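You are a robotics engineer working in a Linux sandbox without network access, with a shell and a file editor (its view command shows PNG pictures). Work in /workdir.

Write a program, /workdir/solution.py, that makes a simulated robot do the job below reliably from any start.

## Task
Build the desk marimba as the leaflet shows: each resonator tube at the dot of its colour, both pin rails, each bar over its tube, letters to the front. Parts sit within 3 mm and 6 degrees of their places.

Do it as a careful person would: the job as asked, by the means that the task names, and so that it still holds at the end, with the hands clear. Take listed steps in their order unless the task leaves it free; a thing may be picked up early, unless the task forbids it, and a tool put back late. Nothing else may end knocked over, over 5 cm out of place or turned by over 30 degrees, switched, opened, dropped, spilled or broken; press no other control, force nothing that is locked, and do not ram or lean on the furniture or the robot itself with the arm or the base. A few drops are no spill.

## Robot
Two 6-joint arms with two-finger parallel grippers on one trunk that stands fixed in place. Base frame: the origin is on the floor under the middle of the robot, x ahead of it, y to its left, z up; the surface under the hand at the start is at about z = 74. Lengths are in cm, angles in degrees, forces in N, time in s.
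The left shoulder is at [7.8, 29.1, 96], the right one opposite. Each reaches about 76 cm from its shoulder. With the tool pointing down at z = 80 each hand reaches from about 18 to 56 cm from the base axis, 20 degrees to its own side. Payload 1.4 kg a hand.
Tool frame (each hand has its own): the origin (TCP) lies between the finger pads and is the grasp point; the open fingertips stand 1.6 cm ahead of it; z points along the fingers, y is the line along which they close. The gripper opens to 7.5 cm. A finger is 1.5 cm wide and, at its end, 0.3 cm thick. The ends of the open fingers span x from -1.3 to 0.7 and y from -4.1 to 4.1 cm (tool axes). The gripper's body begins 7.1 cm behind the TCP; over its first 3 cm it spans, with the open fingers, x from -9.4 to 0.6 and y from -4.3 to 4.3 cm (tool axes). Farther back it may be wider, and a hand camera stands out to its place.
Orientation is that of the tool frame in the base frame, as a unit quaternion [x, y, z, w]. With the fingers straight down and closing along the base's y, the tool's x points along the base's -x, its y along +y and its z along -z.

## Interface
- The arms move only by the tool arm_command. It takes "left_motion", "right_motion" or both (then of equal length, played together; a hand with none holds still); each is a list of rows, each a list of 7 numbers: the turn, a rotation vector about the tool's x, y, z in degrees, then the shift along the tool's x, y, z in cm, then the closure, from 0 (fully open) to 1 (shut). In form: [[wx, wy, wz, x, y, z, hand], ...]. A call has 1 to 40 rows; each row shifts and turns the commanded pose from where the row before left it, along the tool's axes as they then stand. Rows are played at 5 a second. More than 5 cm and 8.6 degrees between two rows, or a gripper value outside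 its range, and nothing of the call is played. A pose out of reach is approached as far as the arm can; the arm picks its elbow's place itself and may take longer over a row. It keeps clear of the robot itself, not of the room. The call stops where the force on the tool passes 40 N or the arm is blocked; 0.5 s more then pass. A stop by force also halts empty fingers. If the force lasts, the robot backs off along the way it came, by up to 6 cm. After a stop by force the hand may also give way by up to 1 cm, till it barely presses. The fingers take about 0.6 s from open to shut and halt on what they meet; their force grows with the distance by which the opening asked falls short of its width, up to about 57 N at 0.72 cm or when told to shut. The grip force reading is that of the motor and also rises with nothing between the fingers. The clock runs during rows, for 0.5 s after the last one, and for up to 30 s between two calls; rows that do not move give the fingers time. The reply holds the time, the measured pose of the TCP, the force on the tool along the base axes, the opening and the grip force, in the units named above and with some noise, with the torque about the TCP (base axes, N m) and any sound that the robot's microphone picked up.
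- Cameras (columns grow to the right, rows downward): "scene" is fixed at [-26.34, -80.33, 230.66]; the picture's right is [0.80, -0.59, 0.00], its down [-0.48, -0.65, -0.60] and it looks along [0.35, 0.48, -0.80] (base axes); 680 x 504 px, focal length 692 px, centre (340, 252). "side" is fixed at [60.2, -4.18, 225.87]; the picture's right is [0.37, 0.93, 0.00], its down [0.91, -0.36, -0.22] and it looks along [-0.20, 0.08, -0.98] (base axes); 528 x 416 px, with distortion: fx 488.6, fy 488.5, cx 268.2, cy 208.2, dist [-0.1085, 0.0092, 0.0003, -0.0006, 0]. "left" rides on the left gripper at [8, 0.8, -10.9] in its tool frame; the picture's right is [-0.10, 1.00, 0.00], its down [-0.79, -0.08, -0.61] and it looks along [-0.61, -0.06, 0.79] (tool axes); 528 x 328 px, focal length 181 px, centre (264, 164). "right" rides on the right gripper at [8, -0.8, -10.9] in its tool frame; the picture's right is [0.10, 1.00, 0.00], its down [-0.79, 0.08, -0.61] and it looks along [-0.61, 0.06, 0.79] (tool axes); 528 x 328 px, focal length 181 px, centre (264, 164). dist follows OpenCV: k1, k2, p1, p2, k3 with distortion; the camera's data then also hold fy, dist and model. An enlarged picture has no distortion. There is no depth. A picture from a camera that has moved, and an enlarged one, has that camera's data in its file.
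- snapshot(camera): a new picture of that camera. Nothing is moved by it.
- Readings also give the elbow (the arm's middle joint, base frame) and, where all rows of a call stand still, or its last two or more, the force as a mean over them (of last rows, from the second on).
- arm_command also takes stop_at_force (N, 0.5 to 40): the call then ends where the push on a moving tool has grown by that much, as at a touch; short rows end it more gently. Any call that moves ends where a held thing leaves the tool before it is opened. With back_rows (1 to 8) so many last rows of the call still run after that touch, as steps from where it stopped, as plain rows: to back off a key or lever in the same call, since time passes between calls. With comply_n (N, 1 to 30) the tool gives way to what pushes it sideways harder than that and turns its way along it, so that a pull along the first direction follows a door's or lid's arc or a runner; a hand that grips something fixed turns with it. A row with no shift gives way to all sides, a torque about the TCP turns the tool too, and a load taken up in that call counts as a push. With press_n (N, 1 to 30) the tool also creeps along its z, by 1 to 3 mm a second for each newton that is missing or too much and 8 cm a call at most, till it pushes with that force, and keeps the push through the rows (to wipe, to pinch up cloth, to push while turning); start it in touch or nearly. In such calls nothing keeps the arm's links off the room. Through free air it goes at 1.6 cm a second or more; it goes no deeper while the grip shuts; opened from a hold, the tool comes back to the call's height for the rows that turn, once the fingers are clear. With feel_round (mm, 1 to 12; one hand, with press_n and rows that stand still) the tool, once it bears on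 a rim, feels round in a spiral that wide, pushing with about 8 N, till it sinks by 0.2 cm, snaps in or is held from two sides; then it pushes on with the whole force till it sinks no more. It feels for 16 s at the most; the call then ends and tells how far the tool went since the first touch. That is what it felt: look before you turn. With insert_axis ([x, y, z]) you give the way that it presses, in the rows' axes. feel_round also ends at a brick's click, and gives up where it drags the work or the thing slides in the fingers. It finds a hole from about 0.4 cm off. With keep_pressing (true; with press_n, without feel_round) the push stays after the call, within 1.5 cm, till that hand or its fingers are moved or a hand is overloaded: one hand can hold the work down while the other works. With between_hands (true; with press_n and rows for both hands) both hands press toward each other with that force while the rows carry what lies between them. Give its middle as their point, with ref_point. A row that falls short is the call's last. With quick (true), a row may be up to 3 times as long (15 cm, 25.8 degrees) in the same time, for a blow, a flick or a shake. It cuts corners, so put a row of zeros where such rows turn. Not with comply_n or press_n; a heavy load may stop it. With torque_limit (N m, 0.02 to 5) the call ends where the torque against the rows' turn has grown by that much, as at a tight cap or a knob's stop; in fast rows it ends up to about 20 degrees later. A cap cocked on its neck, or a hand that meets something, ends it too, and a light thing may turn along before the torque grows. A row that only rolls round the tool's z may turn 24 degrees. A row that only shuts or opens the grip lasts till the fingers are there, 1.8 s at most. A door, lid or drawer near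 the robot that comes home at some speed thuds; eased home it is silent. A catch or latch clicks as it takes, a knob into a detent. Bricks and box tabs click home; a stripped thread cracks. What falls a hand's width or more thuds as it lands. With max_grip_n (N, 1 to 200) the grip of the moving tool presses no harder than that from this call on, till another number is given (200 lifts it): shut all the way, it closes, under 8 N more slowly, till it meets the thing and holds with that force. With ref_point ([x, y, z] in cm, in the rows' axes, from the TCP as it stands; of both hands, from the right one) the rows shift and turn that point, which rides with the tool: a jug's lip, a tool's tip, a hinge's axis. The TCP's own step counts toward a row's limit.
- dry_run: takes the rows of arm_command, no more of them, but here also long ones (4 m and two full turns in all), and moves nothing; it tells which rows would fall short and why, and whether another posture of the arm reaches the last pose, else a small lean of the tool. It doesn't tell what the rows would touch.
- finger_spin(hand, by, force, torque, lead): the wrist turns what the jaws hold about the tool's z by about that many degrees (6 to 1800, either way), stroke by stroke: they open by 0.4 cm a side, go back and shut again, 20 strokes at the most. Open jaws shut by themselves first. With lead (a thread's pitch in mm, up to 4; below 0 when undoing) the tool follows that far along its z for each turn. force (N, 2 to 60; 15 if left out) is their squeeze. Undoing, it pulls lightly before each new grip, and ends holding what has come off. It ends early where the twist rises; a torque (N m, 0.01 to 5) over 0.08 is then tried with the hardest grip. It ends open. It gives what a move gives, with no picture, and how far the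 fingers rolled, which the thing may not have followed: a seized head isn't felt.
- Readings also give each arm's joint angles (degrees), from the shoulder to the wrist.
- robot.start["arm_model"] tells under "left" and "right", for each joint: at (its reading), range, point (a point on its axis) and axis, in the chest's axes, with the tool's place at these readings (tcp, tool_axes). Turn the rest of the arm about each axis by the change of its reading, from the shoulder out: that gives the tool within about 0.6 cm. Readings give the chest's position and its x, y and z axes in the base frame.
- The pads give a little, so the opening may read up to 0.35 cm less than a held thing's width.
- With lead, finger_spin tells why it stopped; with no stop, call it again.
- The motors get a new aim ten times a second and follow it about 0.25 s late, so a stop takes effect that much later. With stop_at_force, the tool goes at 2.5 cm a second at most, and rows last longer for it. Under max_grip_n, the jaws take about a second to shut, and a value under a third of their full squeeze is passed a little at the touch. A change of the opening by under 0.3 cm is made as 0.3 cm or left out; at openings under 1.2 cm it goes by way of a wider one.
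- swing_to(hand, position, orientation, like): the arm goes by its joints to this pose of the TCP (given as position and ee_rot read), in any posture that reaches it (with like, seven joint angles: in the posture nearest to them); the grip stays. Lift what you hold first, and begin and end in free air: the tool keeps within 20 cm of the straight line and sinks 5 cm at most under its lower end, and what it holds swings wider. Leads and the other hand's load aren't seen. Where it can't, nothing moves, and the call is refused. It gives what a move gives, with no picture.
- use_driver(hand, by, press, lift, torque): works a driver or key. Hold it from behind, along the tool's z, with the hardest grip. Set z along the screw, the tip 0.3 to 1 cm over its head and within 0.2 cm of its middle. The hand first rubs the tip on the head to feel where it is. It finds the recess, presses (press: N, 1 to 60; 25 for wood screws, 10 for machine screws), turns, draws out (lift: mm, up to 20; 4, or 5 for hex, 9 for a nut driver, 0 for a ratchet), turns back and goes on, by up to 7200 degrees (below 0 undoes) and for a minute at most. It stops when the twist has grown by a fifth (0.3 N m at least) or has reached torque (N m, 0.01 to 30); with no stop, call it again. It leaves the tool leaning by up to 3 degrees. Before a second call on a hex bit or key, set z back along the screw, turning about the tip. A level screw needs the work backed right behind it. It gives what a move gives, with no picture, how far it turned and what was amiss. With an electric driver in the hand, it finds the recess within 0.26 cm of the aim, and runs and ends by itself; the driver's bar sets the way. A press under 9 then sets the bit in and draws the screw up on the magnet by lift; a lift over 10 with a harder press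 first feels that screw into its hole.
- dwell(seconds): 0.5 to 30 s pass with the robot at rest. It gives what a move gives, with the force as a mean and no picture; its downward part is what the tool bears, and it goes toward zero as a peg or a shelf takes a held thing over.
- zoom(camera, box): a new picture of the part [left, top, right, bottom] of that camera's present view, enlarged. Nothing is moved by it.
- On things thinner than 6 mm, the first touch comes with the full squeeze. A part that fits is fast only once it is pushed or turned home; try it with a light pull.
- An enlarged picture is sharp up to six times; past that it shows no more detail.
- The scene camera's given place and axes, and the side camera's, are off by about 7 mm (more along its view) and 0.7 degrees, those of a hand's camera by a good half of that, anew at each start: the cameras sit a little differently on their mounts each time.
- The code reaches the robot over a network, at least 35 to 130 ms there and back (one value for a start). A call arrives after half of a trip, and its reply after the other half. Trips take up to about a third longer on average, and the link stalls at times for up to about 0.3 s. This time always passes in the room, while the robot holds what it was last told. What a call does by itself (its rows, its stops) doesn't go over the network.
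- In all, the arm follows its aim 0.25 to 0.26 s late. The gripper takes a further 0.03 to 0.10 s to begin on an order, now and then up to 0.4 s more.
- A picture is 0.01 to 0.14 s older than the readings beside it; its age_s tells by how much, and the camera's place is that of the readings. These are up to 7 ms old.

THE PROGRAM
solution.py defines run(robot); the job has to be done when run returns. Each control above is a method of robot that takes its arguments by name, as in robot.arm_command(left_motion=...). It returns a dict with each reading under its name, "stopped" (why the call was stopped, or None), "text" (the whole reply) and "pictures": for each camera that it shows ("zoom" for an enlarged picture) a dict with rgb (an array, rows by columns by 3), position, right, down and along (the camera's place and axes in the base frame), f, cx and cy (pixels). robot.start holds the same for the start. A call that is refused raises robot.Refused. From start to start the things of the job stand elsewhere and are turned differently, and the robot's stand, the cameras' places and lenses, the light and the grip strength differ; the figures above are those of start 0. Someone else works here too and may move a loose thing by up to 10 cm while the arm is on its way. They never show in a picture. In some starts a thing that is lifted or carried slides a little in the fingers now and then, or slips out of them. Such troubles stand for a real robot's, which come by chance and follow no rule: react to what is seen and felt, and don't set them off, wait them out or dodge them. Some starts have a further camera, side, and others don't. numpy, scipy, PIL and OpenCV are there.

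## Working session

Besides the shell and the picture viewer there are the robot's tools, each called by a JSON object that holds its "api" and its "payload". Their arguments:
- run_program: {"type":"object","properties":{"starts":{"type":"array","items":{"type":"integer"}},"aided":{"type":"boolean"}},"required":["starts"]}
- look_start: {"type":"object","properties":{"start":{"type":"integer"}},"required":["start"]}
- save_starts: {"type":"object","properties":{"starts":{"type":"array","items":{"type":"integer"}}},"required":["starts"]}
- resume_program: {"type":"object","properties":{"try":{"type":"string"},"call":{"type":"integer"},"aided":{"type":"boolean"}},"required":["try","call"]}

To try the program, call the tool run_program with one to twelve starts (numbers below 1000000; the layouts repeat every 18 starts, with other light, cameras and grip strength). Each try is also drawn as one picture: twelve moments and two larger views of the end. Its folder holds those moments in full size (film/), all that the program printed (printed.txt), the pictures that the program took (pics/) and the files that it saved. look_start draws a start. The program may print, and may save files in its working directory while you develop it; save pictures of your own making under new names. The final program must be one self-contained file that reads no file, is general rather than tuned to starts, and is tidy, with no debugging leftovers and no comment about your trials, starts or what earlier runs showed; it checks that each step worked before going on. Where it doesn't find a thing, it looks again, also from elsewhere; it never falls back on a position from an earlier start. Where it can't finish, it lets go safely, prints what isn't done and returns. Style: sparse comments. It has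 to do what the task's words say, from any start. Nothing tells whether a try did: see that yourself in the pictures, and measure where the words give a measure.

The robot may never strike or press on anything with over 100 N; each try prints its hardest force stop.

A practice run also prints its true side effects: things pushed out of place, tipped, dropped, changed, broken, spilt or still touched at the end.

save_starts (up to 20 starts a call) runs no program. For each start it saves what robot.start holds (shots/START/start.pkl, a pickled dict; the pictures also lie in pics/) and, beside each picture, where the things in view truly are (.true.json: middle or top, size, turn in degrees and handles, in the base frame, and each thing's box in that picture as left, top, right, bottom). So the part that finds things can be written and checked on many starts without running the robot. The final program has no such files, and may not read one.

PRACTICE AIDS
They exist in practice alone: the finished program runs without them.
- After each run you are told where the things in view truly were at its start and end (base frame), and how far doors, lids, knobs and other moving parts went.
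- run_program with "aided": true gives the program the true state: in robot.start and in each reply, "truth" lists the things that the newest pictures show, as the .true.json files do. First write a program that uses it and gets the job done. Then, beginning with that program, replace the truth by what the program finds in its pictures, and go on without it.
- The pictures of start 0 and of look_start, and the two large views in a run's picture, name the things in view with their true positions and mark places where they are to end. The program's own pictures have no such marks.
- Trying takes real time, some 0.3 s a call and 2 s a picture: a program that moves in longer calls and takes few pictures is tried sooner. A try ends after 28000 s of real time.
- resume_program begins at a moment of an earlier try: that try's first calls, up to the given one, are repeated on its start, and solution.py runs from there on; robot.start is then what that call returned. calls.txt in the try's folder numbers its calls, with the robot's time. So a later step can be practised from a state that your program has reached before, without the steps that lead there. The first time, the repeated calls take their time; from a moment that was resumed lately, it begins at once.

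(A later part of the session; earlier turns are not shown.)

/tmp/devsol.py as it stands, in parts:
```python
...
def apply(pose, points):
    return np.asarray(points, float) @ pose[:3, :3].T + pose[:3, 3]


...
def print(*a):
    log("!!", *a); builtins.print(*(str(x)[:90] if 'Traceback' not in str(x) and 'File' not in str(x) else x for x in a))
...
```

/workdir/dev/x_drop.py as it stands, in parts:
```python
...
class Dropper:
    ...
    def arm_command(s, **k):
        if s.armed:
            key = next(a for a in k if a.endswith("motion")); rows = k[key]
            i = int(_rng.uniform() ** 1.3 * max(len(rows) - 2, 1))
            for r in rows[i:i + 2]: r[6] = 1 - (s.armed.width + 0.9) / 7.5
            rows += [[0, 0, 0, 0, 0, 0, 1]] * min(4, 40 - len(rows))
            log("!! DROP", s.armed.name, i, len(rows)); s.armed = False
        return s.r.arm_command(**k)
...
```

View /tmp/a.png

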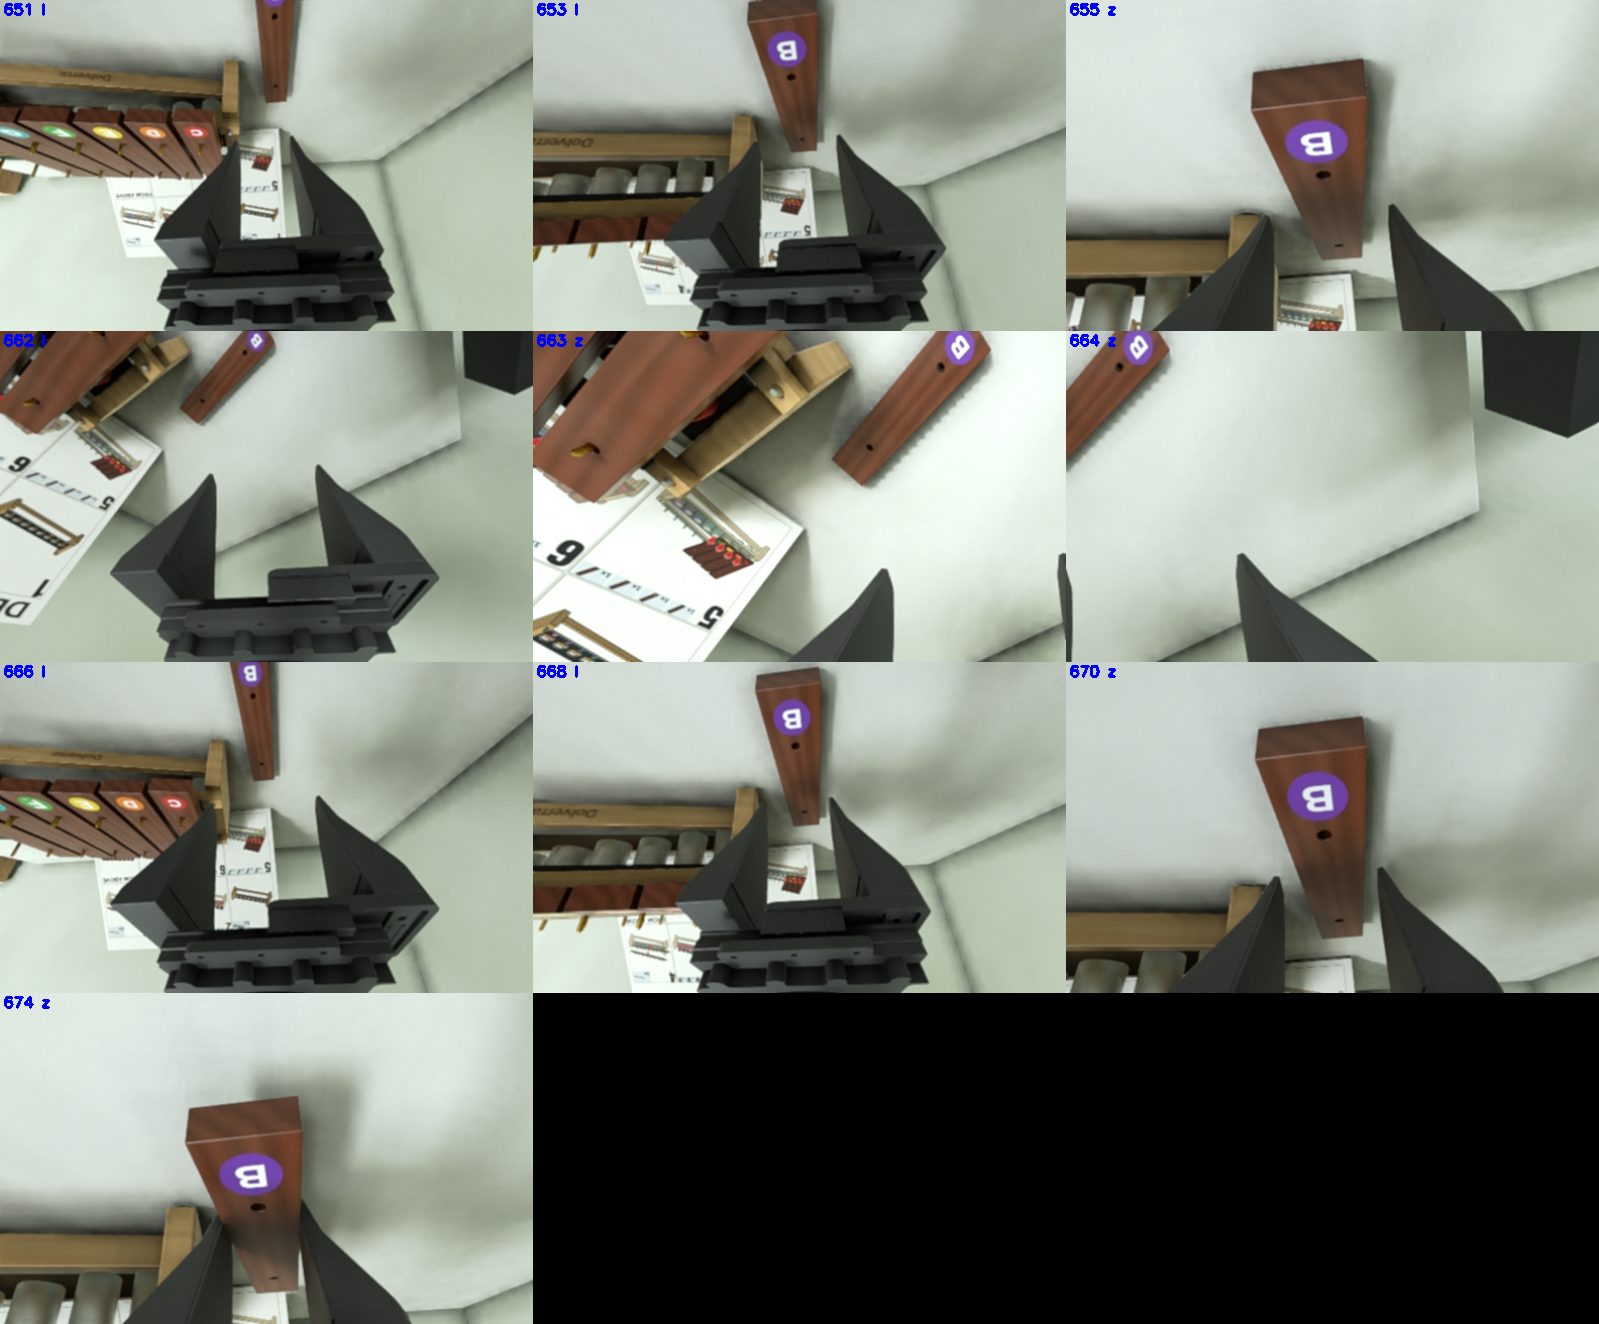

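```bash
cd /workdir && cat src/d_kinematics.py src/g_plan.py
```

```text
# ---------------------------------------------------------------- the arms' geometry

HANDS = ("left", "right")
SIDE = {"left": 1, "right": -1}
UPPER_ARM, FOREARM, WRIST_LINK, ELBOW_STRAIGHT = 26.4, 25.23, 7.4, 13.77
WRIST = np.array([-4.4, 0, -16.63])
CAMERA_BLOCK = np.array([8.8, 0, -12.3])
ARM_BASE = {hand: np.array([6.0, 30.0 * SIDE[hand], 96.0]) for hand in HANDS}
BASE_PLATE = np.array([(-16.4, -42.3, 78.4), (16.4, 42.3, 84.7)])
FULL_GAP = 7.5


def joint_angles(hand, poses):
    """Swing, shoulder, elbow, wrist pitch, wrist yaw and roll for tool poses (..., 4, 4)."""
    x, y, z = (poses[..., :3, i] for i in range(3))
    wrist = poses[..., :3, 3] + poses[..., :3, :3] @ WRIST - ARM_BASE[hand]
    out = unit(wrist * (1, 1, 0))
    pitch = np.arctan2((z * out).sum(-1), z[..., 2]) % (2 * np.pi)
    r = (wrist * out).sum(-1) - 2.0 - WRIST_LINK * np.sin(pitch)
    h = wrist[..., 2] - WRIST_LINK * np.cos(pitch)
    cosine = (r * r + h * h - UPPER_ARM ** 2 - FOREARM ** 2) / (2 * UPPER_ARM * FOREARM)
    bend = np.arccos(np.clip(cosine, -1, 1))
    shoulder = np.arctan2(r, h) - np.arctan2(FOREARM * np.sin(bend), UPPER_ARM + FOREARM * np.cos(bend))
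    elbow = bend + np.radians(ELBOW_STRAIGHT)
    hinge = -np.cos(pitch)[..., None] * out + np.sin(pitch)[..., None] * UP
    return np.degrees(np.stack([
        np.arctan2(out[..., 1], out[..., 0]), shoulder, elbow - np.maximum(cosine - 1, 0),
        pitch - shoulder - elbow, np.arcsin(np.clip((z * np.cross(UP, out)).sum(-1), -1, 1)),
        np.arctan2((hinge * y).sum(-1), -(hinge * x).sum(-1))], -1))


def reach_margin(hand, poses):
    """Degrees that the tightest joint has left, or their like in stretch; below zero is out of reach."""
    q = joint_angles(hand, poses)
    joints = np.minimum(q - (-120, -40, 0, -88, -70, -118), (120, 118, 168, 88, 70, 118) - q).min(-1)
    slack = (UPPER_ARM + FOREARM) * (1 - np.cos(np.radians(q[..., 2] - ELBOW_STRAIGHT) / 2)) - 0.6
    tip = poses[..., :2, 3] - ARM_BASE[hand][:2]
    apart = np.minimum(norm(tip) - 11, norm(tip + poses[..., :2, :3] @ CAMERA_BLOCK) - 9)
    return np.minimum(joints, 5 * np.minimum(slack, apart))


def plate_room(points):
    return norm(points - np.clip(points, *BASE_PLATE))


def sight_room(tools, spots):
    """By how much the hand camera's line of sight to a spot passes the robot's base plate."""
    eyes = tools[..., :3, 3] + tools[..., :3, :3] @ CAMERA_BLOCK
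    return np.min([plate_room(eyes + share * (spots - eyes)) for share in np.linspace(0.1, 0.8, 12)], 0)


def run_up(hand, pose):
    """A pose just above, from which every joint turns past its friction on the way down."""
    nudged = np.array([pose @ rigid(turn(step[:3]), step[3:]) for step in 0.01 * np.eye(6)])
    slopes = (joint_angles(hand, nudged) - joint_angles(hand, pose)) / 0.01
    step = np.linalg.lstsq(slopes.T, (-0.35, -1.2, -1.8, 3.0, 0.8, 0.8), rcond=None)[0].clip(-2.5, 2.5)
    return pose @ rigid(turn(step[:3]), step[3:])


def crossing(hand, start, end):
    """Poses along a straight way on which the wrist's joints turn evenly, and so within their range."""
    ends = joint_angles(hand, np.array([start, end]))
    wrists = np.c_[ends[:, 1:4].sum(1), -ends[:, 4], ends[:, 5]]
    count = 2 + int(max(norm(end[:3, 3] - start[:3, 3]) / 3, norm(wrists[1] - wrists[0]) / 6))
    poses = []
    for at, angles in zip(np.linspace(start[:3, 3], end[:3, 3], count), np.linspace(*wrists, count)):
        rot, out = Rotation.from_euler("YXZ", angles, degrees=True).as_matrix(), (at - ARM_BASE[hand])[:2]
        aside = np.degrees(np.arcsin(np.clip(rot[1] @ WRIST / norm(out), -1, 1)))
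        poses.append(rigid(turn(0, 0, heading(out) + aside) @ rot, at))
    return poses


def wrist_motor(hand, poses):
    """Points near the end of the motor that stands out from the wrist, for each tool pose."""
    wrist = carry(poses, [WRIST])[:, 0]
    side = unit(np.cross(UP, wrist - ARM_BASE[hand]))
    hinge = unit(np.cross(poses[:, :3, 2], side))
    return wrist[:, None] + grid([8.3], (-2, 0, 2), (-2, 0, 2)) @ np.stack([hinge, side, np.cross(hinge, side)], 1)


def finger(side, gap, faces=(0, 1)):
    """Points on a finger's inner (0) and outer (1) face, in the tool frame."""
    levels = (-7.0, -5.5, -4.0, -2.0, 0.0, 1.5)
    points = []
    for z in (1.5, 1.0, 0.5, *range(0, -8, -1)):
        back = np.interp(z, levels, (-9.5, -8.4, -5.2, -3.2, -1.9, -1.2))
        thickness = np.interp(z, levels, (2.5, 2.5, 1.7, 0.9, 0.6, 0.3))
        points.append(grid(np.linspace(back, 0.65, 5), [side * (gap / 2 + f * thickness) for f in faces], [z]))
    return np.vstack(points)


def gripper(gap):
    """Points on the outside of the hand, in the tool frame."""
    return np.vstack([finger(-1, gap, [1]), finger(1, gap, [1]),
                      grid(np.linspace(-9.4, 0.6, 4), np.linspace(-4.3, 4.3, 4), [-7.1]),
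                      grid((-9.4, 0.6), (-4.3, 4.3), [-9]), *(ring(-4.4, 0, z, 5, 6) for z in (-14, -19, -24)),
                      CAMERA_BLOCK + grid((-1.4, 1.4), (-2, 2), (-1.4, 1.4)), [(4, 0, -11)]])


# ---------------------------------------------------------------- choosing grasps

EXTRA_STOP = 5.0


def elbow_room(desk, hand, part, tools, gap):
    """The hand's least clearance in each pose, as a multiple of how far off it may be there."""
    local = gripper(gap)
    points = carry(tools, local)
    table = 3 * (points[..., 2] - TABLE) - 0.6 * np.maximum(norm(local) - 3, 0)
    room = np.minimum(desk.room(points, part), table)
    motor = 1.5 * (desk.room(wrist_motor(hand, tools), part).min(1) - 2)
    plate = 0.3 + 1.5 * plate_room(carry(tools, gripper(FULL_GAP))).min(1)
    return np.min([(room / (0.1 + 0.06 * norm(local - PAD))).min(1), motor, plate], 0)


def free_places(desk, part, rest, headings, most):
    """Poses among the kit in which the part can be put down to be taken anew, and their costs."""
    low, high = desk.area.min(0), desk.area.max(0)
    spots = [p for p in grid(np.arange(22, desk.frame.pose[0, 3], 3.5), np.arange(low[1], high[1], 6), [TABLE])
             if cv2.pointPolygonTest(desk.area, tuple(p[:2]), True) > 1]
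    poses = np.array([planar(*spot, yaw) for spot in spots for yaw in headings]) @ rest
    points = carry(poses, part.shell[apply(rest, part.shell)[:, 2] < 0.5])
    room = np.min([desk.room(points, part), (high + 3 - points[..., :2]).min(-1),
                   (points[..., :2] - (BASE_PLATE[1, 0], low[1] - 3)).min(-1)], (0, 2))
    cost = 4 * (1 - room / 4) ** 2 + norm(poses[:, :2, 3] - (desk.frame.pose[:2, 3] - (18, 0))) / 25
    free = np.flatnonzero(room > 0.9)
    best = free[np.argsort(cost[free])[:most]]
    return poses[best], cost[best]


def tipped(part, angle):
    """The righted part's pose, from its pose at rest, when it is tipped over one of its lower edges."""
    rot = turn(angle * part.lie.hinge)
    return turned(np.eye(4), rot, part.shell[np.argmin(part.shell @ (part.lie.then.rest[2, :3] @ rot))])


def lowering(part, tip, grasp):
    """Tool poses about a righted part, from touching down to letting go.

    A part that touches down steeply is laid flat over its lower edge while it swivels in the fingers.
    """
    first = tipped(part, tip) @ grasp
    last, poses = rigid(pointing(heading(first[:3, 1]) - 90, 25)), [first]
    for share in np.linspace(0, 1, 13)[1:] if abs(tip) > 45 else ():
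        rot = blend(first, last, share)[:3, :3]
        hold = apply(tipped(part, tip * (1 - 0.98 * share)) @ grasp, PAD)
        poses.append(rigid(rot, hold - rot @ PAD))
    return np.array(poses)


Goal = namedtuple("Goal", "pose final tip")


class Route:
    """The cheapest way of a part, by either hand and with up to two stops on the table.

    It ends in the part's seat or, if the part has fallen over, where it is righted.
    A makeshift's way ends at a stop of the main route.
    """

    def __init__(self, desk, arms, part, lie, main=None):
        self.desk, self.arms, self.part, self.lie, self.main = desk, arms, part, lie, main

    def strain(self, arm, tools, rise):
        """How hard it is for the arm to come down to each tool pose from rise above it; inf if it can't."""
        shape, tools = tools.shape[:-2], tools.reshape(-1, 4, 4)
        cost = np.full(len(tools), np.inf)
        index = np.flatnonzero((reach_margin(arm.hand, tools) > -10) & (SIDE[arm.hand] * tools[:, 1, 3] > -22))
        for chunk in np.array_split(index, 1 + len(index) // 1500) if len(index) else ():
            low = tools[chunk]
            margin = np.minimum(arm.margin(low), arm.margin(planar(0, 0, rise) @ low) + 2)
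            chunk, low, margin = chunk[margin > 0], low[margin > 0], margin[margin > 0]
            room = elbow_room(self.desk, arm.hand, self.part, low, self.lie.width + 0.2)
            cost[chunk] = (6 * np.maximum(1 - margin / 15, 0) ** 2 + 7 * np.maximum(1 - room / 3, 0) ** 2
                           + np.where(room > 0.3, 0, np.where(room > 0, 15, np.inf))
                           + 2 * (sight_room(planar(0, 0, 2) @ low, low[:, :3, 3] - 3 * UP) < 0.8)
                           + (norm(joint_angles(arm.hand, low)[:, 4:]) / 130) ** 2)
        return cost.reshape(shape)

    def strains(self, poses):
        """By arm, pose, spin and grasp."""
        tools = (poses[:, None] @ self.lie.spins)[:, :, None] @ self.lie.grasps
        return np.array([self.strain(arm, tools, 3) for arm in self.arms])

    @cached_property
    def places_to_right(self):
        return free_places(self.desk, self.part, self.lie.then.rest, range(0, 360, 15), 1200)

    @property
    def ends(self):
        if self.main:
            return self.main.stops[0], self.main.stops[1] + EXTRA_STOP
        if self.lie.then:
            return self.places_to_right
        return self.desk.frame.pose @ self.part.seat @ self.lie.spins, np.zeros(len(self.lie.spins))

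    def end_strains(self, arm, grasps, slack):
        """By tip, end and grasp."""
        part, (ends, costs) = self.part, self.ends
        if not self.lie.then:
            return self.strain(arm, planar(0, 0, 0.5) @ ends[:, None] @ grasps, part.entry + slack)[None]
        table = np.zeros((len(self.lie.tips), len(ends), len(grasps)))
        for cost, tip in zip(table, self.lie.tips):
            way = np.stack([lowering(part, tip, grasp)[::4] for grasp in grasps], 1)
            for tools, rise in zip(way, (self.desk.ceiling - TABLE + 3, 3, 3, 9) if len(way) > 1 else (9,)):
                live = np.isfinite(cost)
                cost[live] = np.maximum(cost[live], self.strain(arm, (ends[:, None] @ tools)[live], rise))
            cost += costs[:, None] + abs(tip) / 10
        return table

    @cached_property
    def to_end(self):
        """By arm and grasp."""
        return np.array([self.end_strains(arm, self.lie.grasps, 2).min((0, 1), initial=np.inf)
                         for arm in self.arms]) + self.lie.awkward

    @cached_property
    def stops(self):
        """The stops, the cost from each on, and by arm and grasp the cost by way of the best stop."""
        headings = range(0, 360 // len(self.lie.spins), 30)
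        poses, cost = free_places(self.desk, self.part, self.lie.rest, headings, 40 + 15 * len(headings))
        there, rest = self.strains(poses).min(2), self.to_end
        for _ in range(2):
            onward = cost + EXTRA_STOP + (there + (self.lie.awkward + rest)[:, None]).min((0, 2))
            by_stop = (there + onward[:, None]).min(1, initial=np.inf)
            rest = np.minimum(self.to_end, by_stop)
        return poses, onward, by_stop

    def first_grasp(self, used):
        """The cost, the arm, the part's pose in the spin that suits it, and the grasp; used ones are shunned."""
        poses, grasps = self.part.pose @ self.lie.spins, self.lie.grasps
        here = self.strains(self.part.pose[None])[:, 0] + self.lie.awkward
        for arm, tool in used:
            unlike = norm((poses[:, None] @ grasps - tool) @ np.r_[CAMERA_BLOCK, 1])
            here[self.arms.index(arm)] += 4 * np.exp(-(unlike / 4) ** 2)
        total = here + self.to_end[:, None]
        if total.min() > here.min() + self.to_end.min() + EXTRA_STOP:
            total = np.minimum(total, here + self.stops[2][:, None])
        arm, spin, grasp = np.unravel_index(total.argmin(), total.shape)
        return total.min(), self.arms[arm], poses[spin], grasps[grasp]

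    def grasp_of(self, arm):
        """The grasp as it is seen, less what may be an error of sight, and how awkward it is."""
        grasp = inverse(arm.grip)
        apart = self.lie.grasps - grasp
        like = np.argmin(norm(apart @ np.r_[CAMERA_BLOCK, 1]) + norm(apart[:, :3, 3]))
        return shifted(grasp, apart[like, :3, 3].clip(-0.5, 0.5)), self.lie.awkward[like]

    def best_stop(self, arm):
        """The best stop for the part as the arm now holds it, if any, and the cost by way of it."""
        stops = self.stops[0][:, None] @ self.lie.spins
        cost = self.strain(arm, stops @ self.grasp_of(arm)[0], 3) + self.stops[1].clip(0, 99)[:, None]
        if not np.isfinite(cost).any():
            return None, np.inf
        return stops[np.unravel_index(cost.argmin(), cost.shape)], cost.min()

    def goal(self, arm):
        """Where the arm best takes the part as it now holds it."""
        grasp, awkward = self.grasp_of(arm)
        direct = self.end_strains(arm, grasp[None], 1)[..., 0] + awkward - 2
        log("destination direct %.1f best %.1f" % (direct.min(), self.to_end.min()))  #dbg
        if direct.min() > self.to_end.min() + EXTRA_STOP:
            stop, cost = self.best_stop(arm)
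            if cost < direct.min():
                return Goal(stop, False, 0)
        if not np.isfinite(direct.min()):
            raise Setback(f"the {self.part.name} cannot be taken anywhere as it is held")
        tip, end = np.unravel_index(direct.argmin(), direct.shape)
        return Goal(self.ends[0][end], True, self.lie.tips[tip] if self.lie.then else 0)


def plan(desk, arms, part, used):
    """The part's best route, and the arm, pose and grasp that it begins with."""
    main = Route(desk, arms, part, part.lie)
    routes = [main, *(Route(desk, arms, part, lie, main) for lie in part.lie.makeshifts)]
    starts = {route: route.first_grasp(used) for route in routes}
    route = min(routes, key=lambda route: starts[route][0])
    cost, arm, pose, grasp = starts[route]
    if not np.isfinite(cost):
        raise Setback(f"no way to take the {part.name} to its place")
    part.width = route.lie.width
    log("plan", part.name, part.lies.index(part.lie), arm.hand, show(pose @ grasp), "makeshift", routes.index(route), "totals", np.array([s[0] for s in starts.values()]))  #dbg
    return route, arm, pose, grasp
```

```bash
cd /workdir && grep -n "stopped" runs/037_start301/printed.txt; cat > solution.py <<'EOF'
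import numpy as np
def run(robot):
    print(robot.start["text"])
    r = robot.dwell(seconds=1)
    print(r["text"])
    p = np.array(r["left_position"]) + (0, 0, 7)
    for cam in ("scene", "side"):
        try:
            pic = robot.snapshot(camera=cam)["pictures"][cam]
        except robot.Refused as e:
            print(e); continue
        d = p - pic["position"]
        u = pic["cx"] + pic["f"] * (d @ pic["right"]) / (d @ pic["along"])
        v = pic["cy"] + pic["f"] * (d @ pic["down"]) / (d @ pic["along"])
        robot.zoom(camera=cam, box=[int(u - 66), int(v - 50), int(u + 66), int(v + 50)])
    robot.snapshot(camera="left")
    robot.snapshot(camera="right")
    r = robot.arm_command(left_motion=[[0, 0, 0, 0, 0, 0, 1]] * 6, max_grip_n=40)
    print(r["text"])
    robot.snapshot(camera="left")
EOF
```

```text
3:orange bar: the right arm was stopped: stopped in row 1 (right hand): the force on the tool passed its limit at 40 N (the readings are from after the stop); the commanded pose is now the measured one
```

{"api": "resume_program", "payload": {"try": "040_start335", "call": 656}}

```text
start 335: the program ran to its end; ended at 1014 s after 9 calls; force stops 0; side effects: dm bar7 is still touched; picture: runs/041_start335/film.png
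truly, at the start (base frame, cm): marimba frame middle [44.4, 0.7, 78.9], turned -102.0 degrees; resonator tube middle [19.6, 36.2, 77.7], turned -80.0 degrees; tone bar middle [41.1, -30.2, 74.7], turned -94.0 degrees; resonator tube middle [25.5, -31.4, 77.2], turned -77.0 degrees; tone bar middle [40.1, 30.5, 74.7], turned -88.0 degrees; resonator tube middle [27.6, 24.2, 76.8], turned -97.0 degrees; tone bar middle [37.5, 36.9, 74.7], turned -94.0 degrees; resonator tube middle [34.1, -47.4, 76.6], turned -86.0 degrees; tone bar middle [50.3, -45.4, 74.7], turned -84.0 degrees; resonator tube middle [26.5, 45.7, 76.3], turned -83.0 degrees; tone bar middle [42.5, -23.2, 74.7], turned -92.0 degrees; resonator tube middle [26.1, -23.5, 76.0], turned -101.0 degrees; tone bar middle [41.6, 47.6, 74.7], turned -105.0 degrees; resonator tube middle [19.6, 25.8, 75.7], turned -83.0 degrees; tone bar middle [40.0, 24.9, 74.7], turned -90.0 degrees; resonator tube middle [27.0, -39.9, 75.6], turned -74.0 degrees
truly, at the end (base frame, cm): marimba frame middle [44.4, 0.7, 78.9], turned -102.0 degrees; resonator tube middle [47.6, 14.9, 79.1], turned -177.0 degrees; tone bar middle [47.4, 14.9, 84.4], turned -102.0 degrees; resonator tube middle [46.7, 10.8, 79.6], turned 59.0 degrees; tone bar middle [46.7, 10.9, 84.4], turned -102.0 degrees; resonator tube middle [45.7, 6.8, 80.0], turned -171.0 degrees; tone bar middle [45.9, 6.9, 84.4], turned -102.0 degrees; resonator tube middle [44.8, 2.7, 80.1], turned 3.0 degrees; tone bar middle [44.8, 2.9, 84.4], turned -102.0 degrees; resonator tube middle [44.0, -1.3, 80.5], turned 134.0 degrees; tone bar middle [44.0, -1.1, 84.4], turned -102.0 degrees; resonator tube middle [43.0, -5.4, 80.8], turned -29.0 degrees; tone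 bar middle [43.2, -5.3, 84.4], turned -102.0 degrees; resonator tube middle [42.2, -9.4, 81.0], turned 173.0 degrees; tone bar middle [40.1, 24.7, 74.8], turned -90.0 degrees; resonator tube middle [41.3, -13.4, 81.2], turned 42.0 degrees
clock: 1008.9
left_position: [37.15, 25.2, 74.83]
left_ee_rot: [0.052, 0.964, 0.023, 0.259]
left_ft_force: [-9.8, 1.8, 19.6]
left_wrist_torque: [-0.54, 0.02, -0.26]
left_finger_gap: 5.71
left_grasp_force: 0.0
left_joint angles: [11.9, 22.7, 0.0, 144.2, -16.3, 96.9, 3.9]
left_elbow: [17.92, 27.51, 120.41]
right_position: [26.0, -38.06, 97.62]
right_ee_rot: [0.004, 1.0, -0.013, 0.003]
right_ft_force: [-0.1, -0.5, 0.6]
right_wrist_torque: [-0.02, 0.0, -0.01]
right_finger_gap: 3.74
right_grasp_force: 0.3
right_joint angles: [-17.5, -3.9, 0.0, 109.2, 74.0, 91.3, -17.0]
right_elbow: [6.2, -30.11, 122.31]
left joints allow a turn about the tool's z of: [130.0, -120.0]
chest position: [-0.04, -0.01, 96.02]
chest axes: [[1.0, 0.0, 0.0005], [0.0, 1.0, 0.0001], [-0.0005, -0.0001, 1.0]]
clock: 1010.5
left_position: [37.15, 25.2, 74.82]
left_ee_rot: [0.052, 0.964, 0.023, 0.258]
left_ft_force: [-10.9, 3.3, 20.1]
left_mean force: [-10.39, 3.03, 20.4]
left_wrist_torque: [-0.58, 0.0, -0.27]
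left_finger_gap: 5.71
left_grasp_force: 0.0
left_joint angles: [11.9, 22.7, 0.0, 144.2, -16.3, 96.9, 3.9]
left_elbow: [17.92, 27.51, 120.41]
right_position: [26.0, -38.06, 97.62]
right_ee_rot: [0.004, 1.0, -0.013, 0.003]
right_ft_force: [0.0, 0.6, 0.2]
right_mean force: [0.1, 0.24, -0.21]
right_wrist_torque: [-0.03, 0.0, -0.02]
right_finger_gap: 3.74
right_grasp_force: 0.1
right_joint angles: [-17.5, -3.9, 0.0, 109.2, 74.0, 91.3, -17.0]
right_elbow: [6.2, -30.11, 122.31]
chest position: [-0.04, -0.01, 96.02]
chest axes: [[1.0, 0.0, 0.0005], [0.0, 1.0, 0.0001], [-0.0005, -0.0001, 1.0]]
clock: 1013.7
left_position: [37.43, 25.02, 74.84]
left_ee_rot: [0.05, 0.963, 0.02, 0.265]
left_ft_force: [-1.9, 0.3, 5.5]
left_mean force: [-2.6, 0.22, 7.79]
left_wrist_torque: [-0.01, 0.23, -0.05]
left_finger_gap: 3.34
left_grasp_force: 38.1
left_joint angles: [12.0, 22.9, 0.0, 144.3, -17.4, 96.8, 4.1]
left_elbow: [18.0, 27.4, 120.29]
right_position: [25.99, -38.06, 97.62]
right_ee_rot: [0.004, 1.0, -0.013, 0.002]
right_ft_force: [0.4, -0.2, -0.6]
right_mean force: [-0.09, -0.03, 0.11]
right_wrist_torque: [-0.01, 0.0, -0.06]
right_finger_gap: 3.74
right_grasp_force: 0.0
right_joint angles: [-17.5, -3.9, 0.0, 109.2, 74.0, 91.3, -17.0]
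right_elbow: [6.2, -30.11, 122.31]
left joints allow a turn about the tool's z of: [130.0, -120.0]
chest position: [-0.01, 0.0, 96.02]
chest axes: [[1.0, 0.0, 0.0001], [0.0, 1.0, 0.0], [-0.0001, 0.0, 1.0]]
```

```bash
cd /workdir && cp solution.py dev/probe335.txt && cp /tmp/solution_final_c.py solution.py && ls runs | tail -2
```

```text
040_start335
041_start335
```

```bash
cd /workdir && ls runs/041_start335/pics | tail -20; cat runs/041_start335/calls.txt | tail -12; python3 - <<'EOF'
import cv2,glob,numpy as np
fs=sorted(glob.glob('/workdir/runs/041_start335/pics/*.png'))
fs=[f for f in fs if 'zoom' in f or 'left' in f][-4:]
print(fs)
ims=[cv2.resize(cv2.imread(f),(800,560)) for f in fs]
while len(ims)<4: ims.append(ims[0]*0)
cv2.imwrite('/tmp/a.png',np.vstack([np.hstack(ims[:2]),np.hstack(ims[2:])]))
EOF
```

```text
711_scene.json
711_scene.png
712_zoom.json
712_zoom.png
713_side.json
713_side.png
714_zoom.json
714_zoom.png
715_left.json
715_left.png
716_right.json
716_right.png
718_left.json
718_left.png
654 1007.3 s arm_command
655 1007.4 s zoom
656 1008.9 s arm_command
657 1010.5 s dwell
658 1010.6 s snapshot
659 1010.7 s zoom
660 1010.8 s snapshot
661 1010.9 s zoom
662 1011.0 s snapshot
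663 1011.1 s snapshot
664 1013.7 s arm_command
665 1013.8 s snapshot
['/workdir/runs/041_start335/pics/712_zoom.png', '/workdir/runs/041_start335/pics/714_zoom.png', '/workdir/runs/041_start335/pics/715_left.png', '/workdir/runs/041_start335/pics/718_left.png']
```

View /tmp/a.png

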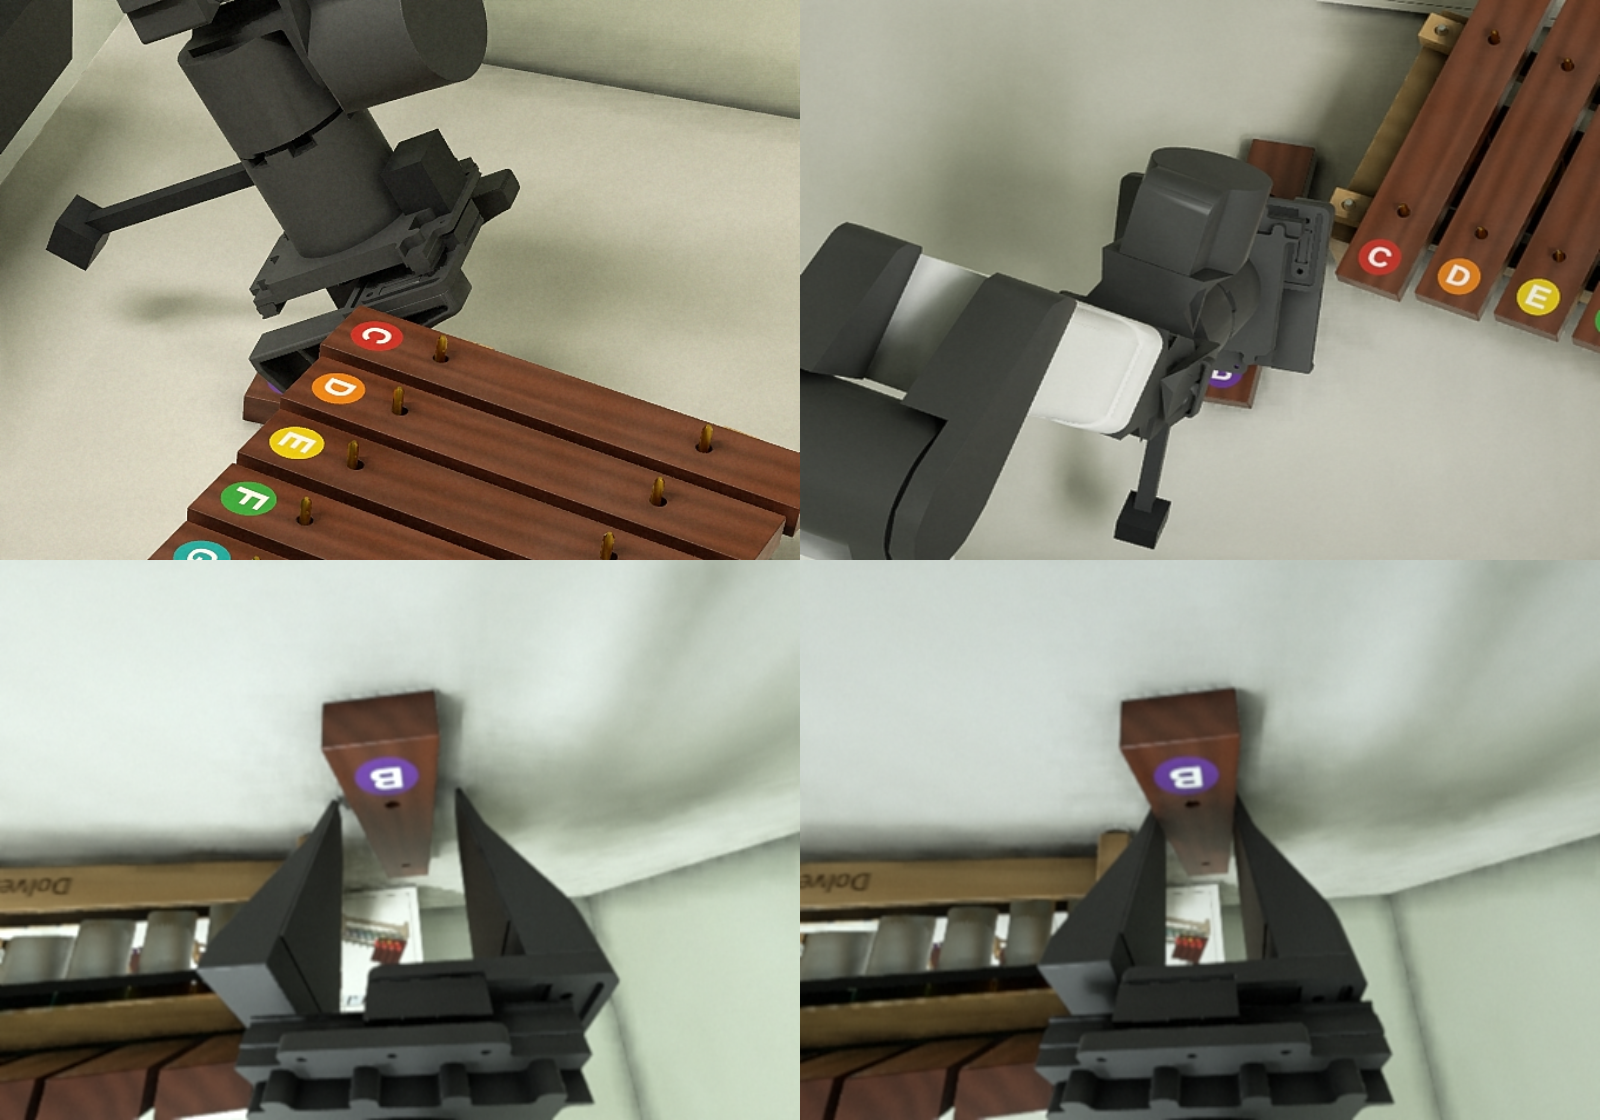

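```bash
cd /workdir && cat > solution.py <<'EOF'
import numpy as np
def show(r): print(r["clock"], r["left_position"], r["left_ft_force"], r["left_finger_gap"], r["stopped"])
def run(robot):
    show(robot.start)
    show(robot.arm_command(left_motion=[[0, 0, 0, 0, 0, 0, 1]] * 6, max_grip_n=40))
EOF
grep -n "class Bar" -A75 src/b_parts.py; grep -n "def grips\|def grasps\|def grasp" -A22 src/b_parts.py | head -80
```

```text
151:class Bar(Body):
152-    play = 0.12
153-
154-    def __init__(self, k):
155-        length = 20.5 - 0.7 * k
156-        self.feet = grid([0], (-0.276 * length, 0.276 * length), [0])
157-        super().__init__(f"{COLOURS[k]} bar", [
158-            box(ROSE, 0, 0, 3.4, length, 0, 1.5, [(0, y, 0.3) for y in self.feet[:, 1]]),
159-            rod(k, 0, 1.7 - length / 2, 1.07, 1.5, 1.51)])
160-        self.seat, self.entry = planar(STATIONS[k], 0, BOARD_TOP + FELT_TOP), PIN_TOP - FELT_TOP
161-        holds = grid([0], (1.9 - length / 2, -2.5, 0, 2.5, length / 2 - 1.9), [0.95])
162-        upright = Lie(k, 3.4, holds, rolls=(-10, 0, 10))
163-        inverted = Lie(ROSE, 3.4, holds[::4] - 0.3 * UP, (-28, *TILTS),
164-                       rest=rigid(turn(180, 0, 0), 1.5 * UP), then=upright, tips=(-72, 72))
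165-        on_edge = [Lie(ROSE, 1.5, grid([-0.9 * side], (-3.5, 0, 3.5), [0.75]), then=upright, tips=(42 * side,),
166-                       rest=rigid(turn(0, 90 * side, 0), 1.7 * UP), hinge=(0, 1, 0)) for side in (-1, 1)]
167-        self.lies = upright, inverted, *on_edge
```

{"api": "resume_program", "payload": {"try": "040_start335", "call": 656}}

```text
start 335: the program ran to its end; ended at 1010 s after 1 calls; force stops 1, the hardest at 40 N; side effects: none; picture: runs/042_start335/film.png
truly, at the start (base frame, cm): marimba frame middle [44.4, 0.7, 78.9], turned -102.0 degrees; resonator tube middle [19.6, 36.2, 77.7], turned -80.0 degrees; tone bar middle [41.1, -30.2, 74.7], turned -94.0 degrees; resonator tube middle [25.5, -31.4, 77.2], turned -77.0 degrees; tone bar middle [40.1, 30.5, 74.7], turned -88.0 degrees; resonator tube middle [27.6, 24.2, 76.8], turned -97.0 degrees; tone bar middle [37.5, 36.9, 74.7], turned -94.0 degrees; resonator tube middle [34.1, -47.4, 76.6], turned -86.0 degrees; tone bar middle [50.3, -45.4, 74.7], turned -84.0 degrees; resonator tube middle [26.5, 45.7, 76.3], turned -83.0 degrees; tone bar middle [42.5, -23.2, 74.7], turned -92.0 degrees; resonator tube middle [26.1, -23.5, 76.0], turned -101.0 degrees; tone bar middle [41.6, 47.6, 74.7], turned -105.0 degrees; resonator tube middle [19.6, 25.8, 75.7], turned -83.0 degrees; tone bar middle [40.0, 24.9, 74.7], turned -90.0 degrees; resonator tube middle [27.0, -39.9, 75.6], turned -74.0 degrees
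truly, at the end (base frame, cm): marimba frame middle [44.4, 0.7, 78.9], turned -102.0 degrees; tone bar middle [47.4, 14.9, 84.4], turned -102.0 degrees; resonator tube middle [46.7, 10.8, 79.6], turned 59.0 degrees; tone bar middle [46.7, 10.9, 84.4], turned -102.0 degrees; resonator tube middle [45.7, 6.8, 80.0], turned -171.0 degrees; tone bar middle [45.9, 6.9, 84.4], turned -102.0 degrees; resonator tube middle [44.8, 2.7, 80.1], turned 3.0 degrees; tone bar middle [44.8, 2.9, 84.4], turned -102.0 degrees; resonator tube middle [44.0, -1.3, 80.5], turned 134.0 degrees; tone bar middle [44.0, -1.1, 84.4], turned -102.0 degrees; resonator tube middle [43.0, -5.4, 80.8], turned -29.0 degrees; tone bar middle [43.2, -5.3, 84.4], turned -102.0 degrees; resonator tube middle [42.2, -9.4, 81.0], turned 173.0 degrees; tone bar middle [40.0, 24.9, 74.7], turned -90.0 degrees; resonator tube middle [41.3, -13.4, 81.2], turned 42.0 degrees; tone bar middle [39.9, -38.0, 74.7], turned -79.0 degrees
1008.9 [37.15, 25.2, 74.83] [-9.8, 1.8, 19.6] 5.71 None
1009.7 [37.21, 25.07, 74.86] [-3.1, -0.9, 4.5] 4.92 stopped in row 1 (left hand): the force on the tool passed its limit at 40 N (the readings are from after the stop); the commanded pose is now the measured one
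```

```bash
cd /workdir && cp /tmp/solution_final_c.py solution.py
```

```text
(no output)
```

```bash
cd /workdir && cat > solution.py <<'EOF'
import numpy as np
from scipy.spatial.transform import Rotation
def show(r): print(r["clock"], r["left_position"], r["left_ft_force"], r["left_finger_gap"], r["stopped"])
def run(robot):
    show(robot.start)
    up = Rotation.from_quat(robot.start["left_ee_rot"]).inv().apply([0, 0, 0.15]).round(2).tolist()
    c = 1 - 5.8 / 7.5
    show(robot.arm_command(left_motion=[[0, 0, 0, *up, c], [0, 0, 0, 0, 0, 0, c]]))
    robot.zoom(camera="left", box=[170, 90, 360, 210])
    show(robot.arm_command(left_motion=[[0, 0, 0, 0, 0, 0, 1]] * 6, max_grip_n=40))
    robot.zoom(camera="left", box=[170, 90, 360, 210])
EOF
sed -n 1,110p src/b_parts.py; grep -h "^  at \|  at " runs/03[0-6]*/printed.txt | head -5; ls runs/036*/ | head
```

```text
# ---------------------------------------------------------------- the kit

TABLE = 74.0
COLOURS = ("red", "orange", "yellow", "green", "teal", "blue", "purple", "pink")
GREY, BLACK, WOOD, ROSE, FELT, BRASS, METAL, BORE = range(8, 16)

# Per material: hue, saturation and log brightness against the table. Light hardly changes the hue.
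HUE, SATURATION, BRIGHTNESS = np.array([
    (-28, 0.35, -0.7), (-5, 0.32, -0.45), (20, 0.29, -0.3), (90, 0.24, -0.85),
    (151, 0.25, -0.6), (-166, 0.29, -0.7), (-125, 0.19, -0.55), (-59, 0.145, -0.25),
    (0, 0, -0.05), (0, 0, -1.5), (5, 0.13, -0.5), (-14, 0.16, -1.05),
    (116, 0.12, -0.95), (13, 0.30, -1.0), (0, 0, -0.7), (-14, 0.10, -2.0)], np.float32).T
HUE_AXIS = np.exp(1j * np.radians(HUE))
SPREADS = np.stack([0.022 + 0.15 * SATURATION, np.where(SATURATION, 0.009, 0.022), np.where(SATURATION, 0.65, 0.5)])
SPREADS[:, METAL], SPREADS[:, BORE] = (0.025, 0.025, 0.9), (0.08, 0.04, 0.6)
CONTRAST = ~np.eye(len(HUE), dtype=bool)
CONTRAST[[GREY, METAL, WOOD, BRASS], [METAL, GREY, BRASS, WOOD]] = False

PITCH = 4.1
STATIONS = (np.arange(8) - 3.5) * PITCH
PLATE_TOP, BOARD_TOP, DOWEL_TOP, DOWEL_X = 7.42, 8.0, 9.82, 17.6
COLLAR, FELT_TOP, PIN_TOP = 1.42, 1.62, 4.22
PAD = np.array([0.0, 0.0, 1.1])
TILTS = (-20, -10, 0, 10, 20, 27, 34)

Solid = namedtuple("Solid", "material x y half low high round taper holes lining")


def box(material, x, y, width, depth, low, high, holes=(), lining=BORE):
    return Solid(material, x, y, (width / 2, depth / 2), low, high, False, 0, holes, lining)


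def rod(material, x, y, radius, low, high, holes=(), taper=0):
    return Solid(material, x, y, (radius, radius), low, high, True, taper, holes, METAL)


def peg(material, x, y, radius, low, high):
    return [rod(material, x, y, radius, low, high - 0.25), rod(material, x, y, radius, high - 0.25, high, taper=0.4)]


def corners_of(solids):
    return np.vstack([grid((s.x - s.half[0], s.x + s.half[0]), (s.y - s.half[1], s.y + s.half[1]),
                           (s.low, s.high)) for s in solids])


class Lie:
    """A way in which a part rests on the table, with the grasps that suit it.

    It is found by its key material. The fingers close on its width at one of the holds, and spins are
    the turns that leave it alike. A fallen part is to be brought into the lie named then, and may touch
    down there tipped about the hinge by one of the tips. Makeshifts only serve to get it out of a tight spot.
    """

    def __init__(self, key, width=0, holds=(), tilts=TILTS, yaws=(90, -90), rolls=(0,), spins=(0,),
                 rest=np.eye(4), then=None, tips=(0,), hinge=(1, 0, 0)):
        self.key, self.width, self.rest, self.makeshifts = key, width, rest, []
        self.then, self.tips, self.hinge = then, tips, np.array(hinge)
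        self.spins = np.array([planar(0, 0, 0, spin) for spin in spins])
        grasps, awkward = [], []
        for hold, yaw, tilt, roll in itertools.product(holds, yaws[:1] if 180 in spins else yaws, tilts, rolls):
            rot = rest[:3, :3].T @ pointing(yaw, tilt, roll)
            grasps.append(rigid(rot, hold - rot @ PAD + 0.01 * abs(roll) * UP))
            awkward.append(((tilt - 8) / 25) ** 2 + (norm(hold[:2]) / 3.3) ** 2 + 0.4 * abs(roll))
        self.grasps, self.awkward = np.array(grasps), np.array(awkward) * (0.4 if then else 1)


class Body:
    """A piece of the kit; pose is where it was last seen.

    A part's seat is its place on the frame, entry the height over the seat at which it meets
    its hole or pins, feet the points that must then line up, and width what the fingers are to span.
    """
    least_edges, least_quality = 25, 0.62

    def __init__(self, name, solids):
        self.name, self.solids = name, solids
        self.low, self.high = corners_of(solids).min(0), corners_of(solids).max(0)
        self.shell = grid(*(np.linspace(a, b, 2 + int((b - a) / 2.5)) for a, b in zip(self.low, self.high)))
        self.pose, self.lie, self.width, self.seated = None, None, None, False

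    @property
    def centre(self):
        return apply(self.pose, (self.low + self.high) / 2)

    def coincides(self, pose, other):
        """Whether another piece of its kind is on the map where this one would be in that pose."""
        middle = apply(inverse(pose), other.centre)
        return type(other) is type(self) and norm(middle - np.clip(middle, self.low, self.high)) < 0.4

    def find_lie(self):
        spins = self.lies[0].spins
        fits = np.array([(self.pose @ spins)[:, 2, :3] @ lie.rest[2, :3] for lie in self.lies])
        lie, spin = np.unravel_index(fits.round(6).argmax(), fits.shape)
        self.lie, self.pose = self.lies[lie], self.pose @ spins[spin]


class Frame(Body):
    least_edges = 100

    def __init__(self):
        solids = [box(BLACK, 0, 0, 33.44, 6.76, PLATE_TOP - 0.5, PLATE_TOP,
                      [(x, 0, 1.58) for x in STATIONS], BLACK)]
        solids += [rod(k, x, -2.6, 0.56, PLATE_TOP, PLATE_TOP + 0.06) for k, x in enumerate(STATIONS)]
        solids += [box(WOOD, 0, y, 33.44, 0.9, 0.9, 3.2) for y in (-4.0, 4.0)]
        for x, depth, dowel in ((-DOWEL_X, 15.1, 5.8), (DOWEL_X, 11.8, 4.14)):
            solids.append(box(WOOD, x, 0, 1.76, depth, 0.4, BOARD_TOP))
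            solids += [s for y in (-dowel, dowel) for s in peg(METAL, x, y, 0.3, BOARD_TOP, DOWEL_TOP)]
        super().__init__("frame", solids)
        self.lies = [Lie(key) for key in (0, 3, 5, 7, WOOD)]

calls.txt
film
film.png
printed.txt
solution.py
```

{"api": "resume_program", "payload": {"try": "040_start335", "call": 656}}

```text
start 335: the program ran to its end; ended at 1013 s after 4 calls; force stops 0; side effects: dm bar7 is still touched; picture: runs/043_start335/film.png
truly, at the start (base frame, cm): marimba frame middle [44.4, 0.7, 78.9], turned -102.0 degrees; resonator tube middle [19.6, 36.2, 77.7], turned -80.0 degrees; tone bar middle [41.1, -30.2, 74.7], turned -94.0 degrees; resonator tube middle [25.5, -31.4, 77.2], turned -77.0 degrees; tone bar middle [40.1, 30.5, 74.7], turned -88.0 degrees; resonator tube middle [27.6, 24.2, 76.8], turned -97.0 degrees; tone bar middle [37.5, 36.9, 74.7], turned -94.0 degrees; resonator tube middle [34.1, -47.4, 76.6], turned -86.0 degrees; tone bar middle [50.3, -45.4, 74.7], turned -84.0 degrees; resonator tube middle [26.5, 45.7, 76.3], turned -83.0 degrees; tone bar middle [42.5, -23.2, 74.7], turned -92.0 degrees; resonator tube middle [26.1, -23.5, 76.0], turned -101.0 degrees; tone bar middle [41.6, 47.6, 74.7], turned -105.0 degrees; resonator tube middle [19.6, 25.8, 75.7], turned -83.0 degrees; tone bar middle [40.0, 24.9, 74.7], turned -90.0 degrees; resonator tube middle [27.0, -39.9, 75.6], turned -74.0 degrees
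truly, at the end (base frame, cm): marimba frame middle [44.4, 0.7, 78.9], turned -102.0 degrees; resonator tube middle [47.6, 14.9, 79.1], turned -177.0 degrees; tone bar middle [47.4, 14.9, 84.4], turned -102.0 degrees; resonator tube middle [46.7, 10.8, 79.6], turned 59.0 degrees; tone bar middle [46.7, 10.9, 84.4], turned -102.0 degrees; resonator tube middle [45.7, 6.8, 80.0], turned -171.0 degrees; tone bar middle [45.9, 6.9, 84.4], turned -102.0 degrees; resonator tube middle [44.8, 2.7, 80.1], turned 3.0 degrees; tone bar middle [44.8, 2.9, 84.4], turned -102.0 degrees; resonator tube middle [44.0, -1.3, 80.5], turned 134.0 degrees; tone bar middle [44.0, -1.1, 84.4], turned -102.0 degrees; resonator tube middle [43.0, -5.4, 80.8], turned -29.0 degrees; tone bar middle [43.2, -5.3, 84.4], turned -102.0 degrees; resonator tube middle [42.2, -9.4, 81.0], turned 173.0 degrees; tone bar middle [40.1, 24.9, 74.8], turned -90.0 degrees; resonator tube middle [41.3, -13.4, 81.2], turned 42.0 degrees
1008.9 [37.15, 25.2, 74.83] [-9.8, 1.8, 19.6] 5.71 None
1009.9 [37.18, 25.22, 74.86] [-9.8, 2.7, 15.9] 5.71 None
1012.6 [37.5, 25.16, 74.96] [-1.4, 0.4, -0.1] 3.34 None
```

```bash
cd /workdir && cp /tmp/solution_final_c.py solution.py
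```

```text
(no output)
```

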